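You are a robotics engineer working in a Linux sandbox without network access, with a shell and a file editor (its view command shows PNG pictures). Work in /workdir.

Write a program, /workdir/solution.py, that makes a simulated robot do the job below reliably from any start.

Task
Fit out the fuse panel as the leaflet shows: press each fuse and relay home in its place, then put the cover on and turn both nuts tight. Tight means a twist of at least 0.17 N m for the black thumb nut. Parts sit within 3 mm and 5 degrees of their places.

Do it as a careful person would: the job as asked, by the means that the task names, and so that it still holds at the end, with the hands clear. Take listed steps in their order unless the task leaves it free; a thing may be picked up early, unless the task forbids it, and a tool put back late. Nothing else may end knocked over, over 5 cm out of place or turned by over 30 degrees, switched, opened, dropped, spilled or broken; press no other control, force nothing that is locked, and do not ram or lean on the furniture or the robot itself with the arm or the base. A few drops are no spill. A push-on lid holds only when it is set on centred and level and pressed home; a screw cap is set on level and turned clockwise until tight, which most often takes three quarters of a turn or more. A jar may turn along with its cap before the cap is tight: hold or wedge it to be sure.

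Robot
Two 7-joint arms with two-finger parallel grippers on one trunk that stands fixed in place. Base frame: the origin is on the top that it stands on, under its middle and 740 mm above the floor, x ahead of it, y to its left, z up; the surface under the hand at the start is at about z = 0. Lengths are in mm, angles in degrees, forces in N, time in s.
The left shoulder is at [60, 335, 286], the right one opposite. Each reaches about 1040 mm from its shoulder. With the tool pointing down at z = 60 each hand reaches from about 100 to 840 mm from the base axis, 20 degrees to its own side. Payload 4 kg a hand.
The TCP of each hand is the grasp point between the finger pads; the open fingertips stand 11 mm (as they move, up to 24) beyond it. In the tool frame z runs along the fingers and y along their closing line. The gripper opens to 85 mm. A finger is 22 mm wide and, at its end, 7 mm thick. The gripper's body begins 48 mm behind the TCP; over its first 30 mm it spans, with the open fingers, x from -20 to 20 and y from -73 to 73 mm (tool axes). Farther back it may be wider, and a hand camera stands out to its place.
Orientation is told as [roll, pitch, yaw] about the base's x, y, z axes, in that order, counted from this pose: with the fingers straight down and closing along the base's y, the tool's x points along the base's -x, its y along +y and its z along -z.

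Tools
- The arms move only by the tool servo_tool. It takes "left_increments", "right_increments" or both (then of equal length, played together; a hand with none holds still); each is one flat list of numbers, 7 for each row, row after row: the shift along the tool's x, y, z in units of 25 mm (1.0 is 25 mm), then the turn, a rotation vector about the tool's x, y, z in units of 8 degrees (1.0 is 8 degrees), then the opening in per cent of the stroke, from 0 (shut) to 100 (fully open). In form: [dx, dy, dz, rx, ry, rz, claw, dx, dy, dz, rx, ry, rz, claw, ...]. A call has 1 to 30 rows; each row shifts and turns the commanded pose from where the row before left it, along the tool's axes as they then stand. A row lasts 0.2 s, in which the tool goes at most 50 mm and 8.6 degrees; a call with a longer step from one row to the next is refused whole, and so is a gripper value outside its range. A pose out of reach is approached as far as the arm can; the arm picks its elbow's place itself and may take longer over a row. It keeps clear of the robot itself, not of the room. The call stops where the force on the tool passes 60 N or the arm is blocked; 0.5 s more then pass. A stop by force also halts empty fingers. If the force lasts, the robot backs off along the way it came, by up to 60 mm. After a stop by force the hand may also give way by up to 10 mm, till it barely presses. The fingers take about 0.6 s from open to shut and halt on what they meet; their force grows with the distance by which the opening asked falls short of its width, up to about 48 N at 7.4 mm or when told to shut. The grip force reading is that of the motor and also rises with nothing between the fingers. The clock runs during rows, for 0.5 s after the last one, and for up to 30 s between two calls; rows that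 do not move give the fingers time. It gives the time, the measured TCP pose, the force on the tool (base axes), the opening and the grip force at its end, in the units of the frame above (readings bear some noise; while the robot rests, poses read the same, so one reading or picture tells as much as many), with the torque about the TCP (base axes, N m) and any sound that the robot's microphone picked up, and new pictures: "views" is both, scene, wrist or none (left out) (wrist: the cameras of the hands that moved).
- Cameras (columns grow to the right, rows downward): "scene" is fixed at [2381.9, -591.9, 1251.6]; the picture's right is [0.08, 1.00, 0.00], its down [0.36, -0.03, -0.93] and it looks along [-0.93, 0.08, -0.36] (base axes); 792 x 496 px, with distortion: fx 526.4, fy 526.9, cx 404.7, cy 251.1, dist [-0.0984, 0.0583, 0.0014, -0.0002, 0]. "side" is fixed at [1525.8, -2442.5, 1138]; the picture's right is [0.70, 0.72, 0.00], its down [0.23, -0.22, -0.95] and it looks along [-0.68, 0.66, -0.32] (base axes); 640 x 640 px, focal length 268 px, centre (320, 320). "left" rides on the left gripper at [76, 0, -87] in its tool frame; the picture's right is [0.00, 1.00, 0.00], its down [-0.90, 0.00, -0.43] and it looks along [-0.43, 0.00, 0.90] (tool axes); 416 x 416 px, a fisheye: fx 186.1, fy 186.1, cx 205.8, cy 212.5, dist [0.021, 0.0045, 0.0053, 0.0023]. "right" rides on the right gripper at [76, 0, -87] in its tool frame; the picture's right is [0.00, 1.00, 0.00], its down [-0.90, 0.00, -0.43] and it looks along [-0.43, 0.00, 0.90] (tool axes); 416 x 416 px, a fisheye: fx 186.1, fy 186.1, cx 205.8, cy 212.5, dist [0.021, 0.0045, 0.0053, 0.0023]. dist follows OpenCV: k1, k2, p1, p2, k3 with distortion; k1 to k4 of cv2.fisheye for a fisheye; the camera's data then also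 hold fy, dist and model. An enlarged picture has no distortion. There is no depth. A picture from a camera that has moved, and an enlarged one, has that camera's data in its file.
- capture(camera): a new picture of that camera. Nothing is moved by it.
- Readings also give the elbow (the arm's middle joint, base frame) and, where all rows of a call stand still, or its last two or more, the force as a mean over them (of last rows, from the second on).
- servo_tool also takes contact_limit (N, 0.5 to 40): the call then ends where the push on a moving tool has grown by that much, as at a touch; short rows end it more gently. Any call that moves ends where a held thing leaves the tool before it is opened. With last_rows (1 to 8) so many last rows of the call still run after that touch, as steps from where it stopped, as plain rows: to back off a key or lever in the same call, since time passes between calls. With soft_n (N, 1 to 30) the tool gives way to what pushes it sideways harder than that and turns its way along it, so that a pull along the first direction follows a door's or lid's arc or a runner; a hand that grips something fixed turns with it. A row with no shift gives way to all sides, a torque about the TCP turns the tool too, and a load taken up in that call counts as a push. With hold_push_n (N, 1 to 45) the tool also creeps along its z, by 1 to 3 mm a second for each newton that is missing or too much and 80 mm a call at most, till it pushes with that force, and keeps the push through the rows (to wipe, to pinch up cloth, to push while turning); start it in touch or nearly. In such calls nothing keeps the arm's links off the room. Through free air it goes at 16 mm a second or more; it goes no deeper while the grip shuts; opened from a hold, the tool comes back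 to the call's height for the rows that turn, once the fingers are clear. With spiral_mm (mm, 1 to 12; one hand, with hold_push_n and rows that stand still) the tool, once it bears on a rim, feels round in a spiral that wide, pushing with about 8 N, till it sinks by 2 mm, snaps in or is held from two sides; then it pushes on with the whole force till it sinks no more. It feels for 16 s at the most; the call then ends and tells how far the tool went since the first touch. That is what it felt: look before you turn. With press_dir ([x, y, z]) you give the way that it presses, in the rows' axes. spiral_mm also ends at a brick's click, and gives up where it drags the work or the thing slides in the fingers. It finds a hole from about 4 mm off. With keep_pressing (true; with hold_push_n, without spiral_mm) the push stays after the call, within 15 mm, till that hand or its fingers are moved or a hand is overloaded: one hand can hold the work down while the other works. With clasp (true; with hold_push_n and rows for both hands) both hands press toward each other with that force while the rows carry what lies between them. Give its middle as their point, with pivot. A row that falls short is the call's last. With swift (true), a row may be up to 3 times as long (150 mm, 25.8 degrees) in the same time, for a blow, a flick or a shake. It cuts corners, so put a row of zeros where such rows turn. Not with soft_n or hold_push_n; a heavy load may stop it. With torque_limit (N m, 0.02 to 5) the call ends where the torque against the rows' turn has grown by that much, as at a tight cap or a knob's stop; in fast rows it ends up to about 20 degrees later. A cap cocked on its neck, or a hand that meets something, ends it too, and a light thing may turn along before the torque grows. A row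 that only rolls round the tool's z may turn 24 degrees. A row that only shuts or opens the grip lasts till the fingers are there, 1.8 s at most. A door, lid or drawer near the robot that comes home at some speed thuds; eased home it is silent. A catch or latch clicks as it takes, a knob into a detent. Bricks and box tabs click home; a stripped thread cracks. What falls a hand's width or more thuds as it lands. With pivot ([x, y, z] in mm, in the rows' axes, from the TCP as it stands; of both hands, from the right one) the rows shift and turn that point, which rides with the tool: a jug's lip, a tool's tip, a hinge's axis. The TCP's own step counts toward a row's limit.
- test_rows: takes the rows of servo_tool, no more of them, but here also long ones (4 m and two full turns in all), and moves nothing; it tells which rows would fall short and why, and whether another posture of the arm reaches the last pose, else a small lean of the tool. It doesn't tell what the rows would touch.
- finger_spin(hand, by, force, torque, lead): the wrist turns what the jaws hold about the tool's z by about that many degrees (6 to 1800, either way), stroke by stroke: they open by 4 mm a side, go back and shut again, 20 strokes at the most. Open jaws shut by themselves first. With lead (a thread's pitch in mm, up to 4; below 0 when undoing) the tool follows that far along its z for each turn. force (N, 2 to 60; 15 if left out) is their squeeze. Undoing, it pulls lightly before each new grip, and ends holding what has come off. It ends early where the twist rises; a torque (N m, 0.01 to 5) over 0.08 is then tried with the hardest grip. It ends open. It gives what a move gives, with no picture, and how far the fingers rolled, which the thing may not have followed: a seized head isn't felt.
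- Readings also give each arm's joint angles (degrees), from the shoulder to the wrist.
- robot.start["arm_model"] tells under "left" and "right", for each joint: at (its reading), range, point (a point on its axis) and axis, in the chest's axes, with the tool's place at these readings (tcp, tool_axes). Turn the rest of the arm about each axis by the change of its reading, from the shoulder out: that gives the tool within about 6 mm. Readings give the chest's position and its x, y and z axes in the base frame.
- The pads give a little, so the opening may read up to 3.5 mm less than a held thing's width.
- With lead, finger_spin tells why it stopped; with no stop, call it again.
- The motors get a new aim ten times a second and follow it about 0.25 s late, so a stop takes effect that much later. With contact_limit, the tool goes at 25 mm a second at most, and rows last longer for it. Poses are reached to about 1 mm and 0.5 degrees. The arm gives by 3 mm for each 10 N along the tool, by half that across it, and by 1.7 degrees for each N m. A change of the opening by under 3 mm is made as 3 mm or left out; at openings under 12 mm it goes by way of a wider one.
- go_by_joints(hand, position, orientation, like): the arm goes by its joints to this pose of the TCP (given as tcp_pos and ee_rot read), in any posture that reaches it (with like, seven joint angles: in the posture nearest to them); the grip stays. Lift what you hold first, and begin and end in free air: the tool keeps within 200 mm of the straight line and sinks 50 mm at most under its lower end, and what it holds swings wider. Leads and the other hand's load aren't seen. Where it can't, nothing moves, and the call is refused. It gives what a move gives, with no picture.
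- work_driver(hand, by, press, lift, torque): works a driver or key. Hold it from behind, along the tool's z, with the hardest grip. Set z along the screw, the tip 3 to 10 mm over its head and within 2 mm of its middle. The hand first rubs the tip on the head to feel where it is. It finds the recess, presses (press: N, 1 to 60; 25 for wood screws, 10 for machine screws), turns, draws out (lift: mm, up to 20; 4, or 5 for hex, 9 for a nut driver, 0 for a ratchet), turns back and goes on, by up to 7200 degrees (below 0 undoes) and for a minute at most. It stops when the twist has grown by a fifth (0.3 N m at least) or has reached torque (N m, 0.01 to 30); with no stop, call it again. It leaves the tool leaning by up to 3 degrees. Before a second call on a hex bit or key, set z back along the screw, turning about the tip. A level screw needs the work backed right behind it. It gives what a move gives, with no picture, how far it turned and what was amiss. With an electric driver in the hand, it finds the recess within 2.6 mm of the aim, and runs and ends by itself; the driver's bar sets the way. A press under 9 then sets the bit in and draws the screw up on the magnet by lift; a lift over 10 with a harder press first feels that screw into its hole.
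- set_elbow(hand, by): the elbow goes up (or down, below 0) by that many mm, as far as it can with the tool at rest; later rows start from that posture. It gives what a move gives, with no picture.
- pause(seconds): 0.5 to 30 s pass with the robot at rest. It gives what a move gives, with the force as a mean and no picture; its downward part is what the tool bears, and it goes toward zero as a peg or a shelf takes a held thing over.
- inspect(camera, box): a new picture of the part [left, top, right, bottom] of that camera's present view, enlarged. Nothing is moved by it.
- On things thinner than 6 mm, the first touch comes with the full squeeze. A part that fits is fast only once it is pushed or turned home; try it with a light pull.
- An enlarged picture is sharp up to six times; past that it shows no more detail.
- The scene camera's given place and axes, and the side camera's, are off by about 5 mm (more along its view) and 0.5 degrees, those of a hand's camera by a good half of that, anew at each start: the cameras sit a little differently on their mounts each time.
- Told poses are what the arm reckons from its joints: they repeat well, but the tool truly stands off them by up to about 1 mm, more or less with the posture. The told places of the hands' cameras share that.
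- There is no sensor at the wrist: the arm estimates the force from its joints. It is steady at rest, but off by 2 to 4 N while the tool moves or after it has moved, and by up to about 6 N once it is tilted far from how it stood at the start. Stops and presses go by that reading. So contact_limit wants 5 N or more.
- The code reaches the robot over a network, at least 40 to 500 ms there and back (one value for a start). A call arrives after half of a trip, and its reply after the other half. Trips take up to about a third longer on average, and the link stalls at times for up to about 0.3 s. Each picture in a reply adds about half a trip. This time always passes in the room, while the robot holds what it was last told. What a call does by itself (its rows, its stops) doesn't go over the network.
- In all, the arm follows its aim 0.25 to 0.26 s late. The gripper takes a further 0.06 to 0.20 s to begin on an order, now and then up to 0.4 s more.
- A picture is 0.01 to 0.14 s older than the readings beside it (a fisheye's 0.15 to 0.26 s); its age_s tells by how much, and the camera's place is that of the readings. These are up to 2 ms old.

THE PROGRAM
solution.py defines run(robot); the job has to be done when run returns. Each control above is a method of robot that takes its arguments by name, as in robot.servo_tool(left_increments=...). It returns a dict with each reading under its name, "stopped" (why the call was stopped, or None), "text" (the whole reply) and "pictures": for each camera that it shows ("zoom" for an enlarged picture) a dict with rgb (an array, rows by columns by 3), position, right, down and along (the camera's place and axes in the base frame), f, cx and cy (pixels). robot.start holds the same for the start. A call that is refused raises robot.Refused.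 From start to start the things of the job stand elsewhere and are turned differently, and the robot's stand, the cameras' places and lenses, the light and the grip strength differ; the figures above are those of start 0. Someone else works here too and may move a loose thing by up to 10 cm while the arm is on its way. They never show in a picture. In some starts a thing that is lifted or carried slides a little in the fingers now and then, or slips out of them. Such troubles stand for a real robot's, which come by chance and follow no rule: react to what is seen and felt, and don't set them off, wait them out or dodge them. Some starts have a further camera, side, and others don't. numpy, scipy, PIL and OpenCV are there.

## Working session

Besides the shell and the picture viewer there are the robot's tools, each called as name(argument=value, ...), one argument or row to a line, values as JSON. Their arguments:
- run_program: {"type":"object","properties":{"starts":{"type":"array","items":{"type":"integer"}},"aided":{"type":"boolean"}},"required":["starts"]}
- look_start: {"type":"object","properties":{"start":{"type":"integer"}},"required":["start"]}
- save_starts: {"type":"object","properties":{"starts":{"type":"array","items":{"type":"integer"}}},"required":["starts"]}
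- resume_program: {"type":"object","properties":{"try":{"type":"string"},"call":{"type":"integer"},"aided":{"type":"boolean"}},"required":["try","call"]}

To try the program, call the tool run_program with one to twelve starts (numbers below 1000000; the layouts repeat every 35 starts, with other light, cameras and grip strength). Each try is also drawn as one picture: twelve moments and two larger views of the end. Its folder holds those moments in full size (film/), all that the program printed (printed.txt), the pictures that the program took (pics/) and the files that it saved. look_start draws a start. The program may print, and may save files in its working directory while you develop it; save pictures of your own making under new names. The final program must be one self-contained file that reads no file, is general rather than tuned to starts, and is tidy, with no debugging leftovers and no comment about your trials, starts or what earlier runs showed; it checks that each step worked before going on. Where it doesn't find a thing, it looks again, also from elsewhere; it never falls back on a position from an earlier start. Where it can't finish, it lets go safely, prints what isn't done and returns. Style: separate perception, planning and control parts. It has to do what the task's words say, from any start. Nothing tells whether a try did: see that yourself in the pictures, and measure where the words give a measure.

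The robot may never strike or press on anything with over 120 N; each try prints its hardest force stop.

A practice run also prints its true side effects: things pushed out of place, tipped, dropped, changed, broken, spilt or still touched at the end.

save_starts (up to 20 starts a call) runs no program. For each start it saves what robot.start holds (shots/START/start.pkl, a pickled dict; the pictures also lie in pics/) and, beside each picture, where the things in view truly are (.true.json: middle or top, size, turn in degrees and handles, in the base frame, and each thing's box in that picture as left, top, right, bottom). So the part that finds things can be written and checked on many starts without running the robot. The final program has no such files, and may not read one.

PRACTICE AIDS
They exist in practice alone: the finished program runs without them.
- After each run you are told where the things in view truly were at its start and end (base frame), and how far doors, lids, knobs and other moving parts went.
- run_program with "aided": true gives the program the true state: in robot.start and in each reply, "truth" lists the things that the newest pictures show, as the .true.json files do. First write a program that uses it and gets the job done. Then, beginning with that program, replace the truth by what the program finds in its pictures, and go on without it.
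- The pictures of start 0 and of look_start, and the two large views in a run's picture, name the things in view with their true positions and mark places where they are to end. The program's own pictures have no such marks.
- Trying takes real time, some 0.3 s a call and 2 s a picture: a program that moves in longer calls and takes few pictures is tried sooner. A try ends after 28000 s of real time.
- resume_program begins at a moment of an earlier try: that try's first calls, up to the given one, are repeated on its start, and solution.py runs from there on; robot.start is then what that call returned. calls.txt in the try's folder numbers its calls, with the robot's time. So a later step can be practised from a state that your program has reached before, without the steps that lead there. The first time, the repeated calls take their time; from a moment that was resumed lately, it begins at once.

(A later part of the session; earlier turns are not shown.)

```bash
cd /workdir/dev/src; cat d_plan.py
```

```text
# ======================================================================================
# Planning: reach, clearance, viewpoints and grasps
# ======================================================================================

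FULL_OPENING = 85.0
CAMERA = np.array([76.0, 0.0, -87.0])
MARGIN = 10.0  # the gap that a travelling arm keeps
NOTHING = np.zeros((0, 4, 4))
WRIST = np.array([0.0, 0.0, -310.0])
TUCKED = [14, 0, 86, 0, 80]  # joints 2 to 6 with the hand high and pointing down
PALM = np.array([box(22, 76, (-115, -62)), box(46, 50, (-350, -65)), box((-66, 0), 28, (-185, -100)),
                 box((0, 110), 25, (-150, -80))])
FINGER = np.array([box(11, (0, 7), (-38, 0)), box(7.5, (0, 11), (-22, -6)), box(8, (0, 13.5), (-42, -22)),
                   box(20, (0, 36), (-62, -41)), box(20, (0, 45), (-85, -62))])


def fingertip(opening):
    """How far the fingertips stand beyond the TCP; they swing on links."""
    return np.sqrt(57.15**2 - (np.asarray(opening) / 2 - 5.4) ** 2) - 32.85


def hand_boxes(T, opening):
    """The hand as a row of boxes, for each of a stack of tool poses."""
    opening = np.broadcast_to(opening, len(T))
    finger = pose(np.outer(opening / 2, Y) + np.outer(fingertip(opening), Z))[:, None] @ FINGER
    return np.concatenate([T[:, None] @ PALM, T[:, None] @ finger, T[:, None] @ spins(2)[1] @ finger], 1)


class Chain:
    """The joints of one arm."""

    def __init__(self, model, chest):
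        self.rest = np.array(model["at"], float)
        self.low, self.high = np.array(model["range"], float).T
        self.points = place(chest, model["point"])
        self.axes = unit(np.array(model["axis"], float) @ chest[:3, :3].T)
        self.tool = chest @ pose(model["tcp"], rotation(rotvec(np.transpose(model["tool_axes"]))))
        self.shoulder = self.points[1]

    def forward(self, joints):
        """The tool's pose, and a point and the direction of each joint's axis."""
        R, p, points, axes = np.eye(3), np.zeros(3), [], []
        for point, axis, own in zip(self.points, self.axes, turn(self.axes, joints - self.rest)):
            points.append(R @ point + p)
            axes.append(R @ axis)
            R = R @ own
            p = points[-1] - R @ point
        return pose(p, R) @ self.tool, np.array(points), np.array(axes)

    def solve(self, joints, goal, aside=0 * Z, offset=0.0):
        """The joint angles near the given ones that reach the goal, with the elbow at an offset along aside."""
        for _ in range(12):
            tool, points, axes = self.forward(joints)
            error = np.r_[difference(goal, tool) * [1, 1, 1, 5, 5, 5], offset - (points[3] - self.shoulder) @ aside]
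            if length(error) < 0.5:
                return joints
            elbow = np.radians(np.cross(axes, points[3] - points)) @ aside * (np.arange(7) < 3)
            J = np.vstack([np.radians(np.cross(axes, tool[:3, 3] - points)).T, 5 * axes.T, elbow])
            step = J.T @ np.linalg.solve(J @ J.T + 0.05 * np.eye(7), error)
            joints = joints + step / max(length(step) / 40, 1)
        return None

    def can_follow(self, joints, path):
        """Whether the tool can go on from a posture through the poses."""
        for goal in path:
            joints = self.solve(joints, goal)
            if joints is None or self.room(joints).min() < 4:
                return False
        return True

    def facing(self, T):
        """The level direction from the shoulder to the wrist, and the first joint's angle for it."""
        outward = unit((place(T, WRIST) - self.shoulder) * (X + Y))
        return outward, self.axes[0, 2] * heading(outward)

    def postures(self, path):
        """Joint angles in which to begin a path; first those with the elbow up and room to move."""
        outward, swivel = self.facing(path[0])
        seed = np.array([swivel, 30, 0, 80, 0, 70, 0])
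        tool, _, axes = self.forward(seed)
        seed[6] = difference(path[0], tool)[3:] @ axes[6]
        found = []
        for offset in (0, 70, 140, 210, -70, -140):
            joints = self.solve(seed, path[0], np.sign(self.shoulder[1]) * np.cross(Z, outward), offset)
            if joints is not None:
                joints = (joints + 180) % 360 - 180
                if self.can_follow(joints, path):
                    found.append((np.sum(1 / self.room(joints)) + abs(offset - 10) / 9000, joints))
        return [joints for _, joints in sorted(found, key=lambda option: option[0])]

    def retreats(self, joints):
        """Postures near the given one in which the hand is farther from the table."""
        T = self.forward(joints)[0]
        raised = [self.solve(joints, goal) for goal in (T @ pose(-90 * Z), shifted(T, 50 * Z), shifted(T, 140 * Z))]
        tucked = [np.r_[swivel, TUCKED, joints[6]] for swivel in (self.facing(T)[1], 40 * np.sign(self.shoulder[1]))]
        return [posture for posture in raised + tucked if posture is not None and self.room(posture).min() > 2]

    def home(self, roll=0):
        """The posture in which the arm is out of the other's way."""
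        return np.r_[-8, TUCKED, roll]

    def room(self, joints):
        return np.minimum(joints - self.low, self.high - joints)

    def stretch(self, T):
        return length(place(T, WRIST) - self.shoulder)

    def reaches(self, T):
        return (self.stretch(T) > 285) & (self.stretch(T) < 724)

    def discomfort(self, T):
        """How far the wrist is outside the space in which the arm moves with ease."""
        bearing = angle_between((place(T, WRIST) - self.shoulder) * (X + Y), X)
        return np.maximum(self.stretch(T) - 680, 0) + 6 * np.maximum(bearing - 65, 0)

    def body(self, joints, opening, load):
        """Boxes round the arm, the hand and the load, which is given in the tool's frame."""
        tool, points, _ = self.forward(joints)
        links = [pose(a, swing(Z, b - a)) @ box(48, 48, (-30, length(b - a) + 30))
                 for a, b in ((0.8 * points[1] + 0.2 * points[3], points[3]), points[[3, 5]])]
        return np.vstack([links, hand_boxes(tool[None], opening)[0], tool @ load])


@dataclass
class Scene:
    """What is known of the table."""
    panel: np.ndarray = None
    leaflet: np.ndarray = None
    sighted: list = field(default_factory=list)  # loose things, false sightings among them; best first
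    seated: list = field(default_factory=list)

    def vacant(self, kind):
        return [seat for seat in self.panel @ kind.seats if all(apart(seat, thing.T)[0] > 12 for thing in self.seated)]

    def wanted(self, kind):
        return len(kind.seats) - sum(thing.kind is kind for thing in self.seated)

    def loose(self, kind):
        return [thing for thing in self.sighted if thing.kind is kind][:self.wanted(kind)]

    def hood(self):
        """A box round the space under the cover, once that is on."""
        return np.vstack([NOTHING, *(thing.T @ HOOD for thing in self.seated if thing.kind.form is COVER)])

    def renew(self, outdated, sighted=()):
        """Forget the sightings that are outdated and add new ones, but none in a seat or under the cover."""
        def loose(thing):
            studs = [] if thing.kind.form is FUSE else self.panel @ STUDS @ pose(18 * Z)
            covered = np.any(np.abs(place(inverse(self.hood()), thing.T[None, :3, 3])).max(-1) < 1)
            return not covered and all(length((thing.T - T)[:3, 3] * (1, 1, 0.6)) > 13
                                       for T in (*studs, *(other.T for other in self.seated)))

        self.sighted = distinct([*itertools.filterfalse(outdated, self.sighted), *filter(loose, sighted)])

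    def take(self, thing):
        """Forget a thing that has been picked up, and with it the spare sightings of its kind."""
        others = [other for other in self.loose(thing.kind) if other is not thing]
        self.renew(lambda old: old.kind is thing.kind and old not in others)

    def fixed(self):
        """Boxes round all that stays where it is; the table comes first."""
        boxes = [TABLE[None], TRUNK, *(thing.boxes for thing in self.seated)]
        if self.panel is not None:
            boxes.append(self.panel @ FIXTURES)
        if self.leaflet is not None:
            boxes.append(self.leaflet @ EASEL)
        return np.vstack(boxes)

    def obstacles(self, without=None):
        return np.vstack([self.fixed(), *(thing.boxes for kind in LEAFLET for thing in self.loose(kind)
                                          if thing is not without)])

    def floor(self, view, height):
        """The points in view, of the table and of what stands on it up to a height, where a loose thing may lie."""
        points = grid(np.arange(-48, 1100, 6), np.arange(-440, 400, 6), [0])
        points[:, 2] = floor_under(points, np.vstack([self.panel @ FIXTURES, self.hood(), TRUNK]))
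        points = points[(points[:, 2] < height) & view.pixels(points)[2]]
        for screen in (*MOUNTS, *(NOTHING if self.leaflet is None else self.leaflet @ EASEL)):
            points = points[~hidden(points + 8 * Y, view.T[:3, 3], screen)]
        return points


def find_way(chain, joints, goal, opening, load, obstacles, trail):
    """Postures that lead to the goal posture without touching anything and well above the table; none if it fails.

    The trail holds the postures by which the arm came, and by which it may have to go back.
    """
    def gaps(track):
        bodies = np.array([chain.body(posture, opening, load) for posture in track])
        return np.transpose([clearance(part, obstacles, MARGIN) for part in (bodies[:, :1], bodies[:, 1:])])

    @cache
    def free(a, b):
        count = int(np.abs(nodes[b] - nodes[a]) @ [0.4, 0.4, 0.15, 0.3, 0.15, 0.15, 0.06]) + 2
        easing = np.outer(np.arange(count), [0, 3]) - 1  # a narrow gap has to widen fast, but for the upper arm's
        needed = np.minimum(ends.get(a, np.inf) + easing, ends.get(b, np.inf) + easing[::-1])
        return np.all(gaps(np.linspace(nodes[a], nodes[b], count)) >= np.minimum(needed, MARGIN))

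    obstacles = np.vstack([obstacles, shifted(TABLE, 30 * Z)[None]])
    nodes = np.array([joints, goal, *chain.retreats(joints), *chain.retreats(goal), *trail])
    ends = dict(enumerate(gaps(nodes[:2])))
    costs = 20 + np.abs(nodes[:, None] - nodes).max(-1)
    while (previous := dijkstra(costs, indices=0, return_predecessors=True)[1])[1] >= 0:
        way = [1]
        while way[0]:
            way.insert(0, previous[way[0]])
        blocked = next((leg for leg in zip(way, way[1:]) if not free(*leg)), None)
        if not blocked:
            return list(nodes[way[1:]])
        costs[blocked] = np.inf
    return []


def in_legs(way, longest):
    """The postures after the first, with more in between so that no joint turns farther than that in one leg."""
    return np.vstack([np.linspace(a, b, int(np.abs(b - a).max() / longest) + 2)[1:] for a, b in zip(way, way[1:])])


def vantages(chain, now, targets, offset, obstacles):
    """Tool poses that give the camera a free view of the targets from about the offset, and their costs; best first."""
    target = targets.mean(0)
    outward = unit((target - chain.shoulder) * (X + Y))
    across = np.cross(outward, Z)
    yaw_now = heading(-upright(now[:3, :3])[:, 0])
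    back, aside, lean, yaw = grid(np.arange(-120, 480, 40), np.arange(-100, 101, 50), np.arange(-20, 61, 20),
                                  [yaw_now, 0, 90, 180, 270]).T
    R = turn(across, lean) @ turn(Z, yaw) @ DOWN
    eyes = target + offset - np.outer(back, outward) + np.outer(aside, across)
    T = pose(eyes - R @ CAMERA, R)
    x, y, z = np.einsum("kni,nij->jkn", targets[:, None] - eyes, R)
    usable = np.all((np.abs(x) < 0.5 * z) & (np.abs(y) < z), 0) & chain.reaches(T)
    cost = (np.hypot(back, aside) + 0.6 * np.abs(lean) + 0.15 * np.abs((yaw - yaw_now + 180) % 360 - 180)
            + 30 * np.mean((x < -0.3 * z) | (np.abs(y) > 0.8 * z), 0))
    order = np.flatnonzero(usable)[np.argsort(cost[usable])]
    for some in np.array_split(order, len(order) // 100 + 1):
        sight = eyes[some] - target
        beams = pose(target + 0.65 * sight, swing(Z, sight) * (1 + np.outer(0.35 * length(sight), Z))[:, None])
        free = ((clearance(hand_boxes(T[some], FULL_OPENING), obstacles, 15) >= 15)
                & (clearance(beams[:, None], obstacles, 5) >= 5))
        yield from zip(T[some[free]], cost[some[free]])


@dataclass(eq=False)
class Hold:
    """A thing between the jaws: its kind, its pose in the tool's frame, and the opening that it leaves."""
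    kind: Kind
    T: np.ndarray
    width: float
    square: bool = True  # whether the pads lie flat on it

    @property
    def boxes(self):
        return self.T @ self.kind.form.boxes

    @property
    def upright(self):
        """Whether it can go into its seat as it is held."""
        return self.square and self.T[2, 2] > (0.95 if self.kind.form in PLUGS else 0.99)

    @property
    def underside(self):
        """The direction, in the tool's frame, of the side on which it can best be put down."""
        form = self.kind.form
        stands = form is COVER or form is NUT and self.T[2, 2] > 0.3
        faces = [Z] if stands else spins({FUSE: 2, RELAY: 4}.get(form, 36))[:, :3, 1]
        return max(faces @ self.T[:3, :3].T, key=lambda face: face[2])

    @property
    def layable(self):
        """Whether the hand and its camera clear the table with that side down."""
        return self.underside[2] > 0.45 and self.underside[0] < 0.6

    @property
    def endwise(self):
        """Whether one pad bears on the tips of its contacts."""
        return self.kind.form in PLUGS and abs(self.T[1, 2]) > 0.9

    @property
    def sideways(self):
        """Whether it points so far aside that a second hand at its head clears this one and its camera."""
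        across, _, along = self.T[:3, 2]
        return abs(across) > 0.82 and along < 0.24 + 0.05 * across

    @property
    def passable(self):
        """Whether the other hand can reach its head, with one finger between those that hold it."""
        return self.square and self.sideways and self.width > 23 and self.kind.form in PLUGS


def grasps(thing, chains, obstacles, detour):
    """Ways to pick the thing up, best first: the arm's number, the tool's pose, the opening and the hold.

    detour(number, hold) is the cost of getting from such a hold to the thing's seat.
    """
    flip, lean, skew = grid([-1, 1], [0, -15, 15, -30, 30, -45, 45, -58, 58, -70, 70], range(9)).T
    skew = np.vstack([np.outer([0, 15, -15, 30, -30, 42, -42], Z), 12 * X, -12 * X])[skew.astype(int)]
    depths = [-9, -6, -4, -2, -1, -0.3, 1, 1.7, 2.4, 3.2, 4.8, 6.5, 9]
    offsets = grid(np.arange(-9, 10, 3), [-1.5, 0, 1.5], depths, [7, 3.5, 2])
    tips, margin = offsets[:, :3], offsets[:, 3]
    corners = place(thing.boxes, cuboid(1, 1, 1)).reshape(-1, 3)
    attitudes, costs = [], []
    for pinch in thing.kind.form.pinches:
        frame = thing.T @ pinch.frame
        middle, across = frame[:3, 3], frame[:3, 1]
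        if abs(across[2]) > 0.75:
            continue
        z = turn(across, lean) @ unit(across[2] * across - Z)
        y = np.outer(flip, across)
        for square, twist in zip(np.stack([np.cross(y, z), y, z], -1), skew):
            R = square @ rotation(twist)
            u, _, w = (pinch.contacts @ frame[:3, :3].T @ square).T
            depth = tips[:, 2:] - w - pinch.width / 2 * np.radians(abs(twist[0]))
            covered = np.mean(np.clip(depth / 3, 0, 1) * np.clip((12 - np.abs(u - tips[:, :1])) / 3, 0, 1), 1)
            span = max(pinch.width, 2 * np.abs((corners - middle) @ R[:, 1]).max() * twist.any())
            squares_up = abs(twist[2]) < 20 and not (twist[0] and thing.kind.form is NUT)
            hold = Hold(thing.kind, inverse(pose(middle, square)) @ thing.T, pinch.width, squares_up)
            cost = (np.where(covered > pinch.share, 10 * (1 - covered), np.inf) + np.abs(tips) @ [0.2, 0.3, 0.1]
                    + (angle_between(R[:, 2], -Z) / 20) ** 2 + length(twist) / 5 + (7 - margin) / 7)
            for number, chain in enumerate(chains):
                if chain.reaches(pose(middle - 15 * R[:, 2], R)):
                    attitudes.append((number, pose(middle, R), span, hold))
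                    costs.append(np.where(span + 2 * margin <= FULL_OPENING, cost + detour(number, hold), np.inf))
    if not attitudes:
        return
    numbers, frames, spans, holds = zip(*attitudes)
    frames, spans, widths = np.array(frames), np.array(spans), np.array([hold.width for hold in holds])
    costs = np.ravel(costs)
    order = np.argsort(costs)[:min(np.isfinite(costs).sum(), 150000)]
    near = obstacles[clearance(obstacles[:, None], pose(thing.T[:3, 3])[None], 350) < 350]
    waiting, given = [], set()
    for first in range(0, len(order), 600):
        batch = order[first:first + 600]
        i, j = np.divmod(batch, len(offsets))
        T = frames[i] @ pose(tips[j] - np.outer(fingertip(widths[i]), Z))
        opening = spans[i] + 2 * margin[j]
        free = np.flatnonzero(clearance(hand_boxes(T, widths[i]), near, 0.7) >= 0.7)
        room = clearance(hand_boxes(shifted(T[free], 2 * Z), opening[free]), np.vstack([near, thing.boxes]), 3)
        waiting += [(costs[batch[k]] + 1.5 * (3 - gap) ** 2, i[k], j[k], T[k], opening[k])
                    for k, gap in zip(free, room) if gap > 0.2]
        waiting.sort(key=lambda option: option[0], reverse=True)
        while waiting and (waiting[-1][0] <= costs[batch[-1]] or batch[-1] == order[-1]):
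            _, i, j, T, opening = waiting.pop()
            if i not in given:
                given.add(i)
                held = shifted(holds[i].T, fingertip(widths[i]) * Z - tips[j] * (X + Z))
                yield numbers[i], T, opening, Hold(thing.kind, held, widths[i], holds[i].square)


def drags(thing, chains, obstacles):
    """Ways to draw a thing into the open with the shut fingers on its top: the arm's number and two tool poses."""
    form, middle = thing.kind.form, thing.T[:3, 3]
    shifts = np.vstack([reach * spins(24)[:, :3, 0] for reach in (20, 35, 50, 70, 90, 120)])
    stages = np.linspace(0, 1, 17)[:, None, None] * shifts
    room = clearance(shifted(thing.boxes, stages.reshape(-1, 1, 3) + 1.5 * Z), obstacles[1:], 30).reshape(17, -1)
    squeeze = np.maximum(min(room[0, 0], 0) - room, 0)
    remoteness = np.min([chain.discomfort(pose(middle + shifts + 20 * Z, DOWN)) for chain in chains], 0)
    cost = length(shifts) / 7 - room[-1] + 3 * squeeze.max(0) + 4 * squeeze.mean(0) + remoteness / 6

    lean, bearing, yaw = grid([0, 15, 30, 42, 55], np.arange(0, 360, 30), np.arange(0, 360, 30))[132:].T
    R = turn(turn(Z, bearing) @ X, lean) @ turn(Z, yaw) @ DOWN
    tips = place(pose(R=R), cuboid(11, 7, [fingertip(0)]))
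    weights = np.exp(tips[..., 2].min(1, keepdims=True) - tips[..., 2])
    touch = np.c_[np.einsum("nk,nki->ni", weights / weights.sum(1)[:, None], tips)[:, :2], tips[..., 2].min(1)]
    top = {FLASHER: 15 * Z, COVER: -60 * X - 9 * Z}.get(form, Z / np.abs(inverse(thing.boxes[0])[:3, 2]).max())
    T = pose(middle + top - touch, R)
    for shift in shifts[np.argsort(cost)[:8]]:
        gap = np.min([clearance(hand_boxes(shifted(T, share * shift), 0), obstacles, 4)
                      for share in np.linspace(0, 1, 7)], 0)
        for i in np.argsort(lean / 10 - gap):
            for number, chain in enumerate(chains):
                if gap[i] > 0.5 and chain.reaches(T[i]):
                    yield number, T[i], shifted(T[i], shift)


def set_downs(hold, now, chain, chains, obstacles):
    """Tool poses that lay the held thing on a free spot of the table; best first."""
    form, down = hold.kind.form, hold.underside
    if form is FUSE and hold.width < 15:
        down = turn(X, 28) @ Z  # where the hand cannot lay it flat, it is left to tip over the rest of the way
    elif down[2] < 0.3:
        down = turn(Y, -55) @ Z
    lying = spins(12) @ pose(R=turn(X, 180) @ swing(down, Z) @ hold.T[:3, :3])
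    height = -place(lying[0] @ form.boxes, cuboid(1, 1, 1))[..., 2].min()
    spots = grid(np.arange(240, 760, 40), np.arange(-320, 160, 20), [height])
    poses = shifted(lying, spots[:, None]).reshape(-1, 4, 4)
    tools = poses @ inverse(hold.T)
    above = pose(poses[:, :3, 3] + 80 * Z, DOWN)
    cost = (length(tools[:, :3, 3] - now[:3, 3]) + angle_between(tools[:, :3, 0], now[:3, 0]) / 2
            + 2 * chain.discomfort(tools) + sum(10 * np.maximum(other.stretch(above) - 640, 0) for other in chains))
    if form is NUT:  # on its rim it is best taken from the robot's side, with its boss pointing away
        cost -= 80 * np.minimum(poses[:, 0, 2], 0.5)
    usable = chain.reaches(tools) & (clearance(poses[:, None] @ form.boxes, obstacles[1:], 28) >= 28)
    tools = tools[usable][np.argsort(cost[usable])][:400]
    return tools[clearance(hand_boxes(tools, min(hold.width + 12, FULL_OPENING)), obstacles[1:], 8) >= 8]


def handovers(hold, side, stations):
    """Ways to pass a part on: the giver's pose, the taker's pose and the taker's hold. side: the giver's, in y."""
    form = hold.kind.form
    across = unit(np.cross(Z, hold.T[1, :3]))
    pinch = max(form.pinches, key=lambda pinch: abs(pinch.frame[:3, 1] @ across))
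    if form in (FUSE, RELAY):
        across = pinch.frame[:3, 1]
    aims = [unit(side * Y - Z), unit(-side * Y - Z)]
    R = Rotation.align_vectors(aims, [hold.T[:3, 2], Z])[0].as_matrix()
    for station in stations:
        giver = pose(station - R @ hold.T[:3, 3], R)
        for y in (across, -across):
            grip = pose((form.hold - fingertip(pinch.width)) * Z, np.c_[np.cross(y, Z), y, Z])
            yield giver, giver @ hold.T @ grip, Hold(hold.kind, inverse(grip), pinch.width)


def seatings(hold, seat, obstacles):
    """The headings of a seat at which the fingers have room to let go; most room first, else its own heading."""
    seats = seat @ spins(hold.kind.form.ways)
    if hold.kind.form is NUT:  # any heading fits, so it is the hand that takes the seat's
        seats = seat @ spins(2) @ pose(R=swing(hold.T[:3, 2], Z) @ hold.T[:3, :3])
    room = clearance(hand_boxes(shifted(seats @ inverse(hold.T), 4 * Z), hold.width + 4), obstacles, 4)
    return seats[np.argsort(0.3 * np.arange(len(seats)) - room)[:np.sum(room > -1.5)]]
```

```bash
cd /workdir/dev/src; cat e_arm.py
```

```text
# ======================================================================================
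# Control: one arm with its camera
# ======================================================================================

STIFFNESS = 2.0  # about so many N for each mm that the tool is held back


class Setback(Exception):
    """A step did not go as planned."""


class Refusal(Setback):
    """The robot refused a call, and nothing moved."""


class Arm:
    def __init__(self, robot, side):
        start = robot.start
        self.robot, self.side = robot, side
        self.sign = 1 if side == "left" else -1
        self.chain = Chain(start["arm_model"][side], pose(start["chest position"], np.transpose(start["chest axes"])))
        self.lens = start["pictures"][side]
        self.mount = np.eye(4)  # the camera's true pose in its told frame
        self.base = np.eye(4)  # takes this arm's told poses to those that both arms agree on
        self.calibrated = False
        self.grey = None  # the table's colour in this camera
        self.opening = FULL_OPENING
        self.hold = None
        self.still = True
        self.trail = deque(maxlen=5)  # the last postures from which it has travelled
        self.snapped = False  # whether something has been heard to snap in since the jaws took hold
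        self.note(start)
        self.aim = self.T  # the commanded pose, from which rows count
        self.idle_force = self.force  # what the force read when the tool was last known to be free

    def note(self, reply):
        R = Rotation.from_euler("xyz", reply[f"{self.side}_ee_rot"], degrees=True).as_matrix() @ DOWN
        self.T = self.base @ pose(reply[f"{self.side}_tcp_pos"], R)
        self.joints = np.array(reply[f"{self.side}_joint angles"], float)
        self.force = np.array(reply[f"{self.side}_force"], float)
        self.width = reply[f"{self.side}_grip_width"]
        self.stopped, self.text = reply["stopped"], reply["text"]

    def call(self, control, **arguments):
        """Have the robot do something with this arm, and check that what it holds is still there."""
        try:
            self.note(control(**arguments))
        except self.robot.Refused as refusal:
            raise Refusal(f"the {self.side} arm refused: {refusal}") from refusal
        self.still = False
        self.snapped |= "snap" in self.text
        if self.stopped:
            self.aim = self.T
        if self.hold and self.width < max(self.hold.width - 5, self.opening + 0.5):
            kind, self.hold, self.aim = self.hold.kind, None, self.T
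            raise Setback(f"the {kind.name} slipped from the {self.side} hand")

    @property
    def load(self):
        return self.hold.boxes if self.hold else NOTHING

    @property
    def dazzled(self):
        return self.grey.max() > 235

    def proud(self, seat):
        """How far the held thing is above its seat."""
        return (self.T @ self.hold.T - seat)[2, 3]

    def play(self, path, **options):
        """Take the tool through the poses, one row each. Returns why it was stopped, if it was."""
        for first in range(0, len(path), 30):
            poses = np.array([self.aim, *path[first:first + 30]])
            steps = inverse(poses[:-1]) @ poses[1:]
            rows = np.c_[steps[:, :3, 3] / 25, rotvec(steps[:, :3, :3]) / 8,
                         np.full(len(steps), 100 * self.opening / FULL_OPENING)]
            self.call(self.robot.servo_tool, **{f"{self.side}_increments": rows.ravel().round(5).tolist()}, **options)
            if self.stopped:
                break
            self.aim = poses[-1]
        return self.stopped

    def move(self, goal):
        """Go straight to a pose through free air. A loaded arm may swing or sag, so it gets time, then another go."""
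        for attempt in range(3):
            if attempt == 2:
                self.aim = self.T
            self.play(line(self.aim, goal))
            distance, angle = apart(self.T, goal)
            if distance < 6 and angle < 3:
                return
            if self.stopped or length(self.force) > 20:
                break
        self.aim = self.T
        raise Setback(f"the {self.side} arm fell short by {distance:.0f} mm and {angle:.0f} degrees")

    def swing_to(self, goal, posture):
        """Go to a pose by the joints. Where that is refused, rows take the tool a part of the same way first."""
        told = inverse(self.base) @ goal
        angles = Rotation.from_matrix(told[:3, :3] @ DOWN).as_euler("xyz", degrees=True)
        for share in (0.25, 0.35, 0.5, 1):
            self.trail.append(self.joints)
            try:
                self.call(self.robot.go_by_joints, hand=self.side, position=told[:3, 3].tolist(),
                          orientation=angles.tolist(), like=posture.tolist())
                if self.stopped or max(apart(self.T, goal)) > 15:
                    raise Setback(f"the {self.side} arm was held up on its way")
                self.aim = goal
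                return
            except Refusal:
                change = share * (posture - self.joints)
                track = np.linspace(self.joints, self.joints + change, int(np.abs(change).sum() / 3) + 2)[1:]
                self.play([self.chain.forward(joints)[0] for joints in track])
        self.move(goal)

    def settle(self, goal, points, tolerance=0.45):
        """Bring points of the tool over their places at the goal; the joints move in steps, so it takes some goes."""
        self.move(goal)
        random = np.random.default_rng(0)
        for attempt in range(8):
            if length((place(goal, points) - place(self.T, points)) * (X + Y)).max() < tolerance * (1 + attempt / 8):
                break
            dither = random.uniform(-0.3, 0.3) * Z
            self.play([nudged(shifted(self.aim, dither), 0.6 * difference(goal, self.T))])
        self.idle_force = self.force

    def feel(self, shift, force, step=2.0):
        """Shift the tool until it is pushed back with the force. Returns whether it was."""
        count = int(length(shift) / step) + 1
        return bool(self.play(shifted(self.aim, np.outer(np.arange(1, count + 1) / count, shift)), contact_limit=force))

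    def ease(self):
        """Give way until the tool bears on nothing, so that it is where it is aimed."""
        for _ in range(8):
            strain = self.force - self.idle_force
            if length(strain) < 5:
                break
            self.play([shifted(self.aim, strain * [0.7, 0.7, 1] / STIFFNESS)] * 2)
        self.aim = self.T

    def press(self, force, rocking=0):
        """Push straight down, up to the force, then ease off. Returns whether something snapped in.

        Under load the arm gives way outward, which would cock a part, so the aim is drawn in against that.
        """
        slant = -Z - 0.3 * self.chain.facing(self.T)[0]
        for _ in range(14):
            strain = self.force - self.idle_force
            if self.snapped or strain[2] > force:
                break
            more = min(0.6 * (force + 3 - strain[2]), 11)
            if self.play([shifted(self.aim, (more * slant + 0.7 * strain * (X + Y)) / STIFFNESS)] * 2):
                break
        if rocking and not self.stopped and not self.snapped:
            self.play(shifted(self.aim, rocking * turn(Z, np.arange(0, 720, 45)) @ X))
        self.play(line(self.aim, self.T))
        self.ease()
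        return self.snapped

    def bear_down(self, path, force, **options):
        self.play(path, hold_push_n=force, press_dir=(-self.T[2, :3]).tolist(), **options)
        self.ease()

    def feel_round(self, width, force):
        """Feel for a hole in a spiral, bearing down, and press into it."""
        self.bear_down([self.aim] * 3, force, spiral_mm=width)

    def rub(self, shift, force):
        """Shift the tool along a surface while it bears down on it."""
        self.bear_down(shifted(self.aim, np.outer(np.linspace(-0.15, 1, 30).clip(0), shift)), force,
                       contact_limit=force + 15)

    def open(self, opening):
        self.hold, self.opening = None, min(float(opening), FULL_OPENING)
        self.play([self.aim])

    def shut(self, hold, narrowest, widest):
        """Shut the jaws on a thing and check that it is between them."""
        if hold.endwise:  # the full squeeze could drive the contacts into the pad
            self.open(hold.width - 3)
        if not hold.endwise or self.width < hold.width - 2.2:
            self.open(0)
        self.snapped = False
        if not narrowest < self.width < widest:
            raise Setback(f"the {self.side} jaws shut to {self.width:.1f} mm on the {hold.kind.name}")
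        self.hold = hold if -3.5 < self.width - hold.width < 1.5 else Hold(hold.kind, hold.T, self.width, square=False)

    def look(self, target, radius):
        """An enlarged picture of what lies within the radius of the target."""
        def camera_pose(picture):
            axes = np.transpose([picture["right"], picture["down"], picture["along"]])
            return self.base @ pose(picture["position"], rotation(rotvec(axes)))

        if not self.still:
            self.call(self.robot.pause, seconds=0.5)
            self.still = True
        lens = self.lens
        x, y, z = place(inverse(self.T @ pose(CAMERA, turn(Y, -25.5) @ turn(Z, 90)) @ self.mount), target)
        rim = np.clip((np.array([x, y]) + radius * spins(4)[:, :2, 0]) / max(z, 1), -4, 4)
        matrix = np.array([[lens["f"], 0, lens["cx"]], [0, lens["fy"], lens["cy"]], [0, 0, 1]])
        pixels = cv2.fisheye.distortPoints(rim[None], matrix, np.array(lens["dist"], float))[0]
        size = np.array(lens["rgb"].shape[1::-1])
        corners = *np.clip(pixels.min(0), 0, size - 20), *np.clip(pixels.max(0), 20, size)
        picture = self.robot.inspect(camera=self.side, box=[round(v) for v in corners])["pictures"]["zoom"]
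        if self.grey is None:
            self.grey = np.percentile(picture["rgb"], 60, axis=(0, 1))
        return View(picture, camera_pose(picture) @ self.mount, self.grey)
```

```bash
cd /workdir/dev/src; head -330 f_job.py
```

```text
# ======================================================================================
# Control: the steps of the job
# ======================================================================================

SURE = 0.4  # the score from which a measurement is believed
HOVER = 60.0
PERCH = 66.0  # how high the tops are on which a fallen thing may come to lie
LOADED_LEG = 75.0  # degrees; on a longer leg with a load, the robot may choose a route of its own
ATTEMPTS = 6
THREAD = 6.0  # how far a nut goes down from meeting the thread to being tight
PITCH = 1.0
STROKE = 56.0
BITE = 3.5  # how far the fingertips can reach past the middle of a tight nut before the knuckles near the cover
TORQUE = 0.25  # N m


class Job:
    def __init__(self, robot):
        self.arms = self.right, self.left = Arm(robot, "right"), Arm(robot, "left")
        self.scene = Scene()
        self.surveys = 0
        self.doubted = np.eye(4)  # where a thing last seemed to be gone; if it is found there again, it is not
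        self.upsets = 0  # the setbacks since both hands were last free and clear
        self.pending = None  # the step that is left to do on a thing that is in its seat, but not yet fast
        self.put_off = {}  # such steps, by their seats, while other seats are worked on

    def other(self, arm):
        return self.left if arm is self.right else self.right

    # ---- Getting about

    def postures(self, arm, path, opening, load=NOTHING):
        """Postures that touch nothing, from which the arm can take the tool along the path."""
        other = self.other(arm).chain
        obstacles = np.vstack([self.scene.obstacles(), other.body(other.home(), 0, NOTHING)])
        return [posture for posture in arm.chain.postures(path)
                if clearance(arm.chain.body(posture, opening, load)[None], obstacles, MARGIN)[0] >= MARGIN]

    def serves(self, arm, seat):
        """Whether the arm can bring its hand down over a seat."""
        return any(self.postures(arm, [T], 0) for T in shifted(seat, (HOVER + 20) * Z) @ spins(2))

    def reach(self, arm, path):
        """Go to the beginning of a path. Returns whether there was a free way."""
        other, opening = self.other(arm), max(arm.opening, arm.width)
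        obstacles = np.vstack([self.scene.obstacles(), other.chain.body(other.joints, other.width, other.load)])
        for posture in self.postures(arm, path, opening, arm.load)[:3]:
            if way := find_way(arm.chain, arm.joints, posture, opening, arm.load, obstacles, arm.trail):
                for via in in_legs([arm.joints, *way], LOADED_LEG if arm.hold else 360)[:-1]:
                    arm.swing_to(arm.chain.forward(via)[0], via)
                arm.swing_to(path[0], posture)
                return True
        return False

    def travel(self, arm, paths):
        """Go to the beginning of the first of the paths that can be reached. Returns its number."""
        for number, path in enumerate(paths[:60]):
            if self.reach(arm, path):
                return number
        raise Setback(f"no free way for the {arm.side} arm")

    def approach(self, arm, path, opening):
        """Take an empty hand, opened so wide, to the beginning of a path. Returns whether that is possible."""
        if not self.postures(arm, path, opening):
            return False
        self.use(arm).open(opening)
        return self.reach(arm, path)

    def park(self, arm):
        homes = [arm.chain.forward(arm.chain.home(roll))[0] for roll in (np.clip(arm.joints[6], -120, 120), 0, 90)]
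        if apart(arm.T, homes[0])[0] > 20:
            self.travel(arm, [[home] for home in homes])

    def use(self, arm):
        self.park(self.other(arm))
        return arm

    # ---- Looking

    def vantages(self, arm, targets, offset):
        options = vantages(arm.chain, arm.T, np.atleast_2d(targets), offset, self.scene.obstacles())
        return list(itertools.islice(options, 60))

    def watcher(self, targets, offsets, swap=False):
        """The arm whose camera is to look at the targets from the offsets: by preference the one on their side."""
        def drawbacks(arm):
            awkward = [next((cost for T, cost in self.vantages(arm, targets, offset)
                             if self.postures(arm, [T], FULL_OPENING)), 2000) for offset in offsets]
            far = arm.sign * (np.atleast_2d(targets)[:, 1].mean() - self.scene.panel[1, 3] - 10) < 0
            return np.mean(awkward) + 10 * max(arm.grey.max() - 225, 0) + far * (-300 if swap else 50)

        return self.use(min(self.arms, key=drawbacks))

    def go_to_see(self, arm, targets, offset):
        self.travel(arm, [[T] for T, _ in self.vantages(arm, targets, offset)])
        if not arm.hold and arm.width < FULL_OPENING - 5:
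            arm.open(FULL_OPENING)

    def calibrate(self, arm):
        """Find the panel, and from it where this arm's camera sits on its mount."""
        if self.use(arm).calibrated:
            return
        for about in np.array([(530, -60, 0), (640, -60, 0), (420, -60, 0), (530, 50, 0), (530, -170, 0)], float):
            self.go_to_see(arm, about, (-50, 60 * arm.sign, 320))
            for radius in (210, 130):
                panel, score = find_panel(arm.look(about, radius), about)
                about = panel[:3, 3] * (X + Y)
            if score < 0.3:
                continue
            panel, views = at_height(panel, 0), []
            inward = unit((arm.chain.shoulder - panel[:3, 3]) * (X + Y))
            for yaw, height, back in ((0, 190, 20), (0, 100, 0), (90, 120, 60), (180, 110, 90), (270, 120, 60)):
                spots = panel[:3, 3] + height * Z + np.outer([back, back + 30], inward)
                self.travel(arm, pose(spots, tool_axes(yaw * arm.sign))[:, None])
                views.append(arm.look(panel[:3, 3] + SOCKET_HEIGHT * Z, 88))
            mount, panel, misfit = calibrate(views, panel)
            if misfit < 0.6:
                if self.scene.panel is None:
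                    self.scene.panel = panel
                arm.mount, arm.base, arm.calibrated = mount, self.scene.panel @ inverse(panel), True
                arm.T, arm.aim = arm.base @ arm.T, arm.base @ arm.aim
                return
        raise Setback("the fuse panel is not to be seen")

    def find_leaflet(self):
        for swap in (False, True):
            middle, offsets = np.array([500, self.scene.panel[1, 3] + 230, 0]), grid([70, -110], [-190], [330])
            arm, views = self.watcher(middle, offsets, swap), []
            for offset in offsets:
                self.go_to_see(arm, middle, offset)
                views += [arm.look(middle + x * X, 150) for x in (-220, 0, 200)]
            self.scene.leaflet = find_leaflet(views, self.scene.panel)
            if self.scene.leaflet is not None:
                return

    def scan(self, arm, tiles, offset, height, before):
        """Note the things that lie round the given points, in place of those that were sighted there before."""
        scene, sighted, cover = self.scene, [], LEAFLET[-2]
        self.go_to_see(arm, tiles, offset)
        for tile in tiles:
            view = arm.look(tile, 100)
            points = scene.floor(view, height)
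            sighted += [thing for kind in LEAFLET if scene.wanted(kind) and kind is not cover
                        for thing in spot(view, kind, points)]
        if scene.wanted(cover) and all(thing.score < cover.sure for thing in scene.loose(cover)):
            view = arm.look(tiles.mean(0) + 70 * X, 280)
            sighted += spot_cover(view, cover, scene.floor(view, 1))
        scene.renew(lambda thing: thing in before and thing.kind is not cover
                    and np.abs(tiles - thing.T[:3, 3])[:, :2].max(1).min() < 65, sighted)

    def look_round(self, point):
        """Search the surroundings of a point, where something may have moved or fallen."""
        tiles = np.clip(point, (110, -330, 0), (850, 180, 0)) + grid([-70, 70], [-70, 70], [10])
        self.scan(self.watcher(tiles, [300 * Z]), tiles, 300 * Z, PERCH, self.scene.sighted)

    def survey(self):
        """Look the whole table over for the things that are still wanted, each time from elsewhere."""
        aside = 70 * min(self.surveys, 1) * turn(Z, 135 * self.surveys) @ X
        height, before = PERCH if self.surveys else 10, self.scene.sighted
        self.surveys += 1
        for y, rows in ((70, (20, 160, 300)), (-190, (-110, -250, -380))):
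            arm = self.watcher(np.array([500, y, 0]), [290 * Z])
            for columns in ((90, 230), (370, 510), (650, 790, 930)):
                self.scan(arm, grid(columns, rows, [10]), aside + (0, y - rows[1], 290), height, before)

    def examine(self, thing, tries):
        """Look at a sighted thing closely, from three sides. Returns it as it is, if it is there."""
        target, radius = thing.T[:3, 3], thing.kind.form.radius + 18
        offsets = (125 + 0.7 * radius) * (Z - 0.45 * turn(Z, 40 * tries + np.array([0, 120, 240])) @ X)
        arm, views = self.watcher(target, offsets, swap=tries % 3 == 2), []
        for offset in offsets:
            self.go_to_see(arm, target, offset)
            views.append(arm.look(target, radius))
        seen = locate(thing, views)
        believed = bool(seen.score > thing.kind.sure)
        self.scene.renew(lambda old: old is thing or believed and apart(old.T, seen.T)[0] < 19, believed * [seen])
        return seen if seen in self.scene.sighted else None

    def find(self, kind, passed_over):
        """A loose thing of the kind, measured closely; those passed over come last."""
        def tries(thing):
            return sum(length((thing.T - T)[:3, 3]) < 20 for T in passed_over)

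        for _ in range(3):
            for _ in range(self.scene.wanted(kind) + 2):
                if not self.scene.loose(kind):
                    break
                thing = min(self.scene.loose(kind), key=lambda thing: tries(thing) + 9 * (thing.score < kind.sure))
                passed_over.append(thing.T)
                likely = thing.score > kind.sure
                thing.score *= 0.8  # so that a sighting which cannot be examined makes way for others
                if seen := self.examine(thing, tries(thing) - 1):
                    return seen
                if likely:
                    self.look_round(thing.T[:3, 3])
            self.survey()
        raise Setback(f"no {kind.name} is to be seen")

    def check_hold(self, arm, slack, sure=0.2):
        """Measure how the thing sits between the jaws; if it is not within the slack, it may have slid."""
        kind, T = arm.hold.kind, arm.T @ arm.hold.T
        if kind.form is COVER:
            ear = max(place(T, [(-110, 0, 55), (110, 0, 55)]), key=lambda point: point @ arm.T[:3, 0])
            views = [arm.look(ear, 150), arm.look(ear, 35)]
        else:
            views = [arm.look(T[:3, 3], kind.form.radius + 6)]
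        seen, score = refine(kind.form.shape, kind.colour, T, views, slack, arm.T[:3, :3])
        if arm.hold.passable or kind.form is COVER:  # seen from its head, a part could seem to have tilted
            slid, slid_score = refine(kind.form.shape, kind.colour, T, views, np.maximum(slack, [5, 0, 5, 0, 12, 0]),
                                      arm.T[:3, :3])
            if slid_score > score + 0.1:
                seen, score = slid, slid_score
        if score > sure:
            arm.hold.T = inverse(arm.T) @ seen

    # ---- Getting hold of things

    def drag(self, thing):
        """Draw a thing to where the fingers have room round it."""
        options = drags(thing, [arm.chain for arm in self.arms], self.scene.obstacles(thing))
        for number, start, end in itertools.islice(options, 200):
            arm = self.arms[number]
            if self.approach(arm, [start @ pose(-HOVER * Z), start, end], 0):
                break
        else:
            raise Setback(f"the fingers cannot get at the {thing.kind.name}")
        shift = (end - start)[:3, 3]
        arm.settle(shifted(start, 8 * Z), fingertip(0) * Z, tolerance=1)
        arm.feel(-16 * Z, 6)
        arm.rub(shift, 6)
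        self.scene.renew(lambda old: old is thing, [Thing(thing.kind, shifted(thing.T, shift))])
        arm.move(shifted(arm.aim, 10 * Z))
        arm.move(arm.aim @ pose(-HOVER * Z))

    def pick(self, thing, fitters):
        """Pick a thing up for one of the fitters and return the arm that has it. Without room for that, move it."""
        def detour(number, hold):
            arm = self.arms[number]
            direct = hold.upright and arm in fitters or hold.passable and self.other(arm) in fitters
            far = arm.sign * (self.scene.panel[1, 3] + 10 - thing.T[1, 3])
            awkward = 5 * (not hold.upright and not hold.passable) + 6 * (hold.T[2, 2] < -0.75)
            if form is NUT:  # it is righted by quarter turns: from its back onto its rim, and from there onto its boss
                awkward += 12 * (hold.T[2, 2] < 0.45) + 25 * (not hold.layable)
            return 7 * (not direct) + awkward + np.clip(far / 50, 0, 3)

        form = thing.kind.form
        options = grasps(thing, [arm.chain for arm in self.arms], self.scene.obstacles(thing), detour)
        for number, T, opening, hold in itertools.islice(options, 60):
            arm = self.arms[number]
            if self.approach(arm, [T @ pose(-HOVER * Z), T, shifted(T, HOVER * Z)], max(opening, 40)):
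                break
        else:
            return self.drag(thing)
        view = arm.look(thing.T[:3, 3], form.radius + 10)
        seen, score = refine(form.shape, thing.kind.colour, thing.T, [view], [1.5, 1.5, 0.1, 0.1, 0.1, 0.5])
        if score > 0.15:
            T = shifted(T, (seen - thing.T)[:3, 3])
        elif not arm.dazzled and apart(thing.T, self.doubted)[0] > 4:
            self.doubted = thing.T
            raise Setback(f"the {thing.kind.name} is no longer where it was")
        depth = fingertip(opening) - place(hold.boxes[0], cuboid(1, 1, 1))[:, 2].min() + 4
        arm.opening = opening
        arm.settle(T @ pose(-depth * Z), fingertip(opening) * Z, tolerance=(opening - hold.width) / 10)
        if arm.feel(depth * T[:3, 2], 8, step=4) and apart(arm.T, T)[0] > 3.5:
            raise Setback(f"the fingers met something beside the {thing.kind.name}")
        hold.T = shifted(hold.T, (inverse(arm.T) @ T)[:3, 3] * (X + Z))
        arm.shut(hold, 0.55 * hold.width, opening - 1)
        if arm.feel(HOVER / 2 * Z, 25, 5):
            arm.open(opening)
            raise Setback(f"the {thing.kind.name} is stuck")
        self.scene.take(thing)
        arm.feel(HOVER / 2 * Z, 25, 5)
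        return arm

    def set_down(self, arm):
        """Lay the held thing on a free spot, from where it can be taken in a better way."""
        hold = arm.hold
        chains = [other.chain for other in self.arms] if hold.kind.form in PLUGS else [self.right.chain]
        spots = set_downs(hold, arm.T, arm.chain, chains, self.scene.obstacles())
        paths = np.stack([shifted(spots, HOVER * Z), spots, spots @ pose(-HOVER * Z)], 1)
        goal = spots[self.travel(self.use(arm), paths)]
        for _ in range(2):  # a jolt in the joints can pass for a touch
            if (height := (arm.T - goal)[2, 3]) > 10:
                arm.feel(-(height + 8) * Z, 6, step=4)
        self.scene.renew(lambda old: False, [Thing(hold.kind, arm.T @ hold.T)])
        arm.open(arm.width + (6 if hold.width < 15 else 14))
        arm.move(arm.aim @ pose(-HOVER * Z))

    def hand_over(self, giver, seat):
        """Pass the held part to the other hand, which takes it by its head. Returns whether it could."""
        taker, form = self.other(giver), giver.hold.kind.form
        stations = grid([420, 490], [self.scene.panel[1, 3] - 130], [90, 140])
        for giving, taking, hold in handovers(giver.hold, giver.sign, stations):
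            giver_path, taker_path = [giving, giving @ pose(-100 * Z)], [taking @ pose(-120 * Z), taking]
            if (self.postures(giver, giver_path, giver.width) and self.postures(taker, taker_path, hold.width)
                    and any(self.postures(taker, path, hold.width) for path in self.descents(hold, seat))):
                break
        else:
            return False
        self.travel(giver, [giver_path])
        before = giver.hold.T
        self.check_hold(giver, [2, 0.2, 1.5, 3 if form is FLASHER else 0.5, 4, 1])
        if giver.hold.T[2, 2] > 0.32:
            return False
        square = pose(giver.hold.T[:3, 3], swing(before[:3, 2], giver.hold.T[:3, 2]) @ before[:3, :3])
        taking = giver.T @ square @ inverse(hold.T)
        self.travel(taker, [[taking @ pose(-120 * Z), taking]])
        taker.opening = hold.width + 16
        taker.move(taking @ pose(-26 * Z))
        if taker.feel(26 * taking[:3, 2], 9, step=4) and apart(taker.T, taking)[0] > 4:
            raise Setback("the hands met at the hand-over")
        hold.T = inverse(taker.T) @ giver.T @ giver.hold.T
        hold.T[1, 3] = 0
        taker.shut(hold, hold.width - 3.5, hold.width + 1.5)
        giver.open(giver.hold.width + 12)
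        giver.move(giver.aim @ pose(-45 * Z))
        T = taker.T @ hold.T
        seen, score = refine(form.shape, "any", T, [giver.look(T[:3, 3], 36)],
                             [1.5, 1.5, 1.5, 0.5, 5, 8 if form is FLASHER else 0.5], taker.T[:3, :3])
        if score > SURE:
            hold.T = inverse(taker.T) @ seen
            hold.T[1, 3] = 0
        giver.move(giver.aim @ pose(-55 * Z))
        self.park(giver)
        return True

    def fetch(self, kind, seat, passed_over):
        """Get a thing of the kind into a hand that can take it to the seat. Returns that arm."""
        fitters = [arm for arm in self.arms if self.serves(arm, seat)]
        for _ in range(5):
```

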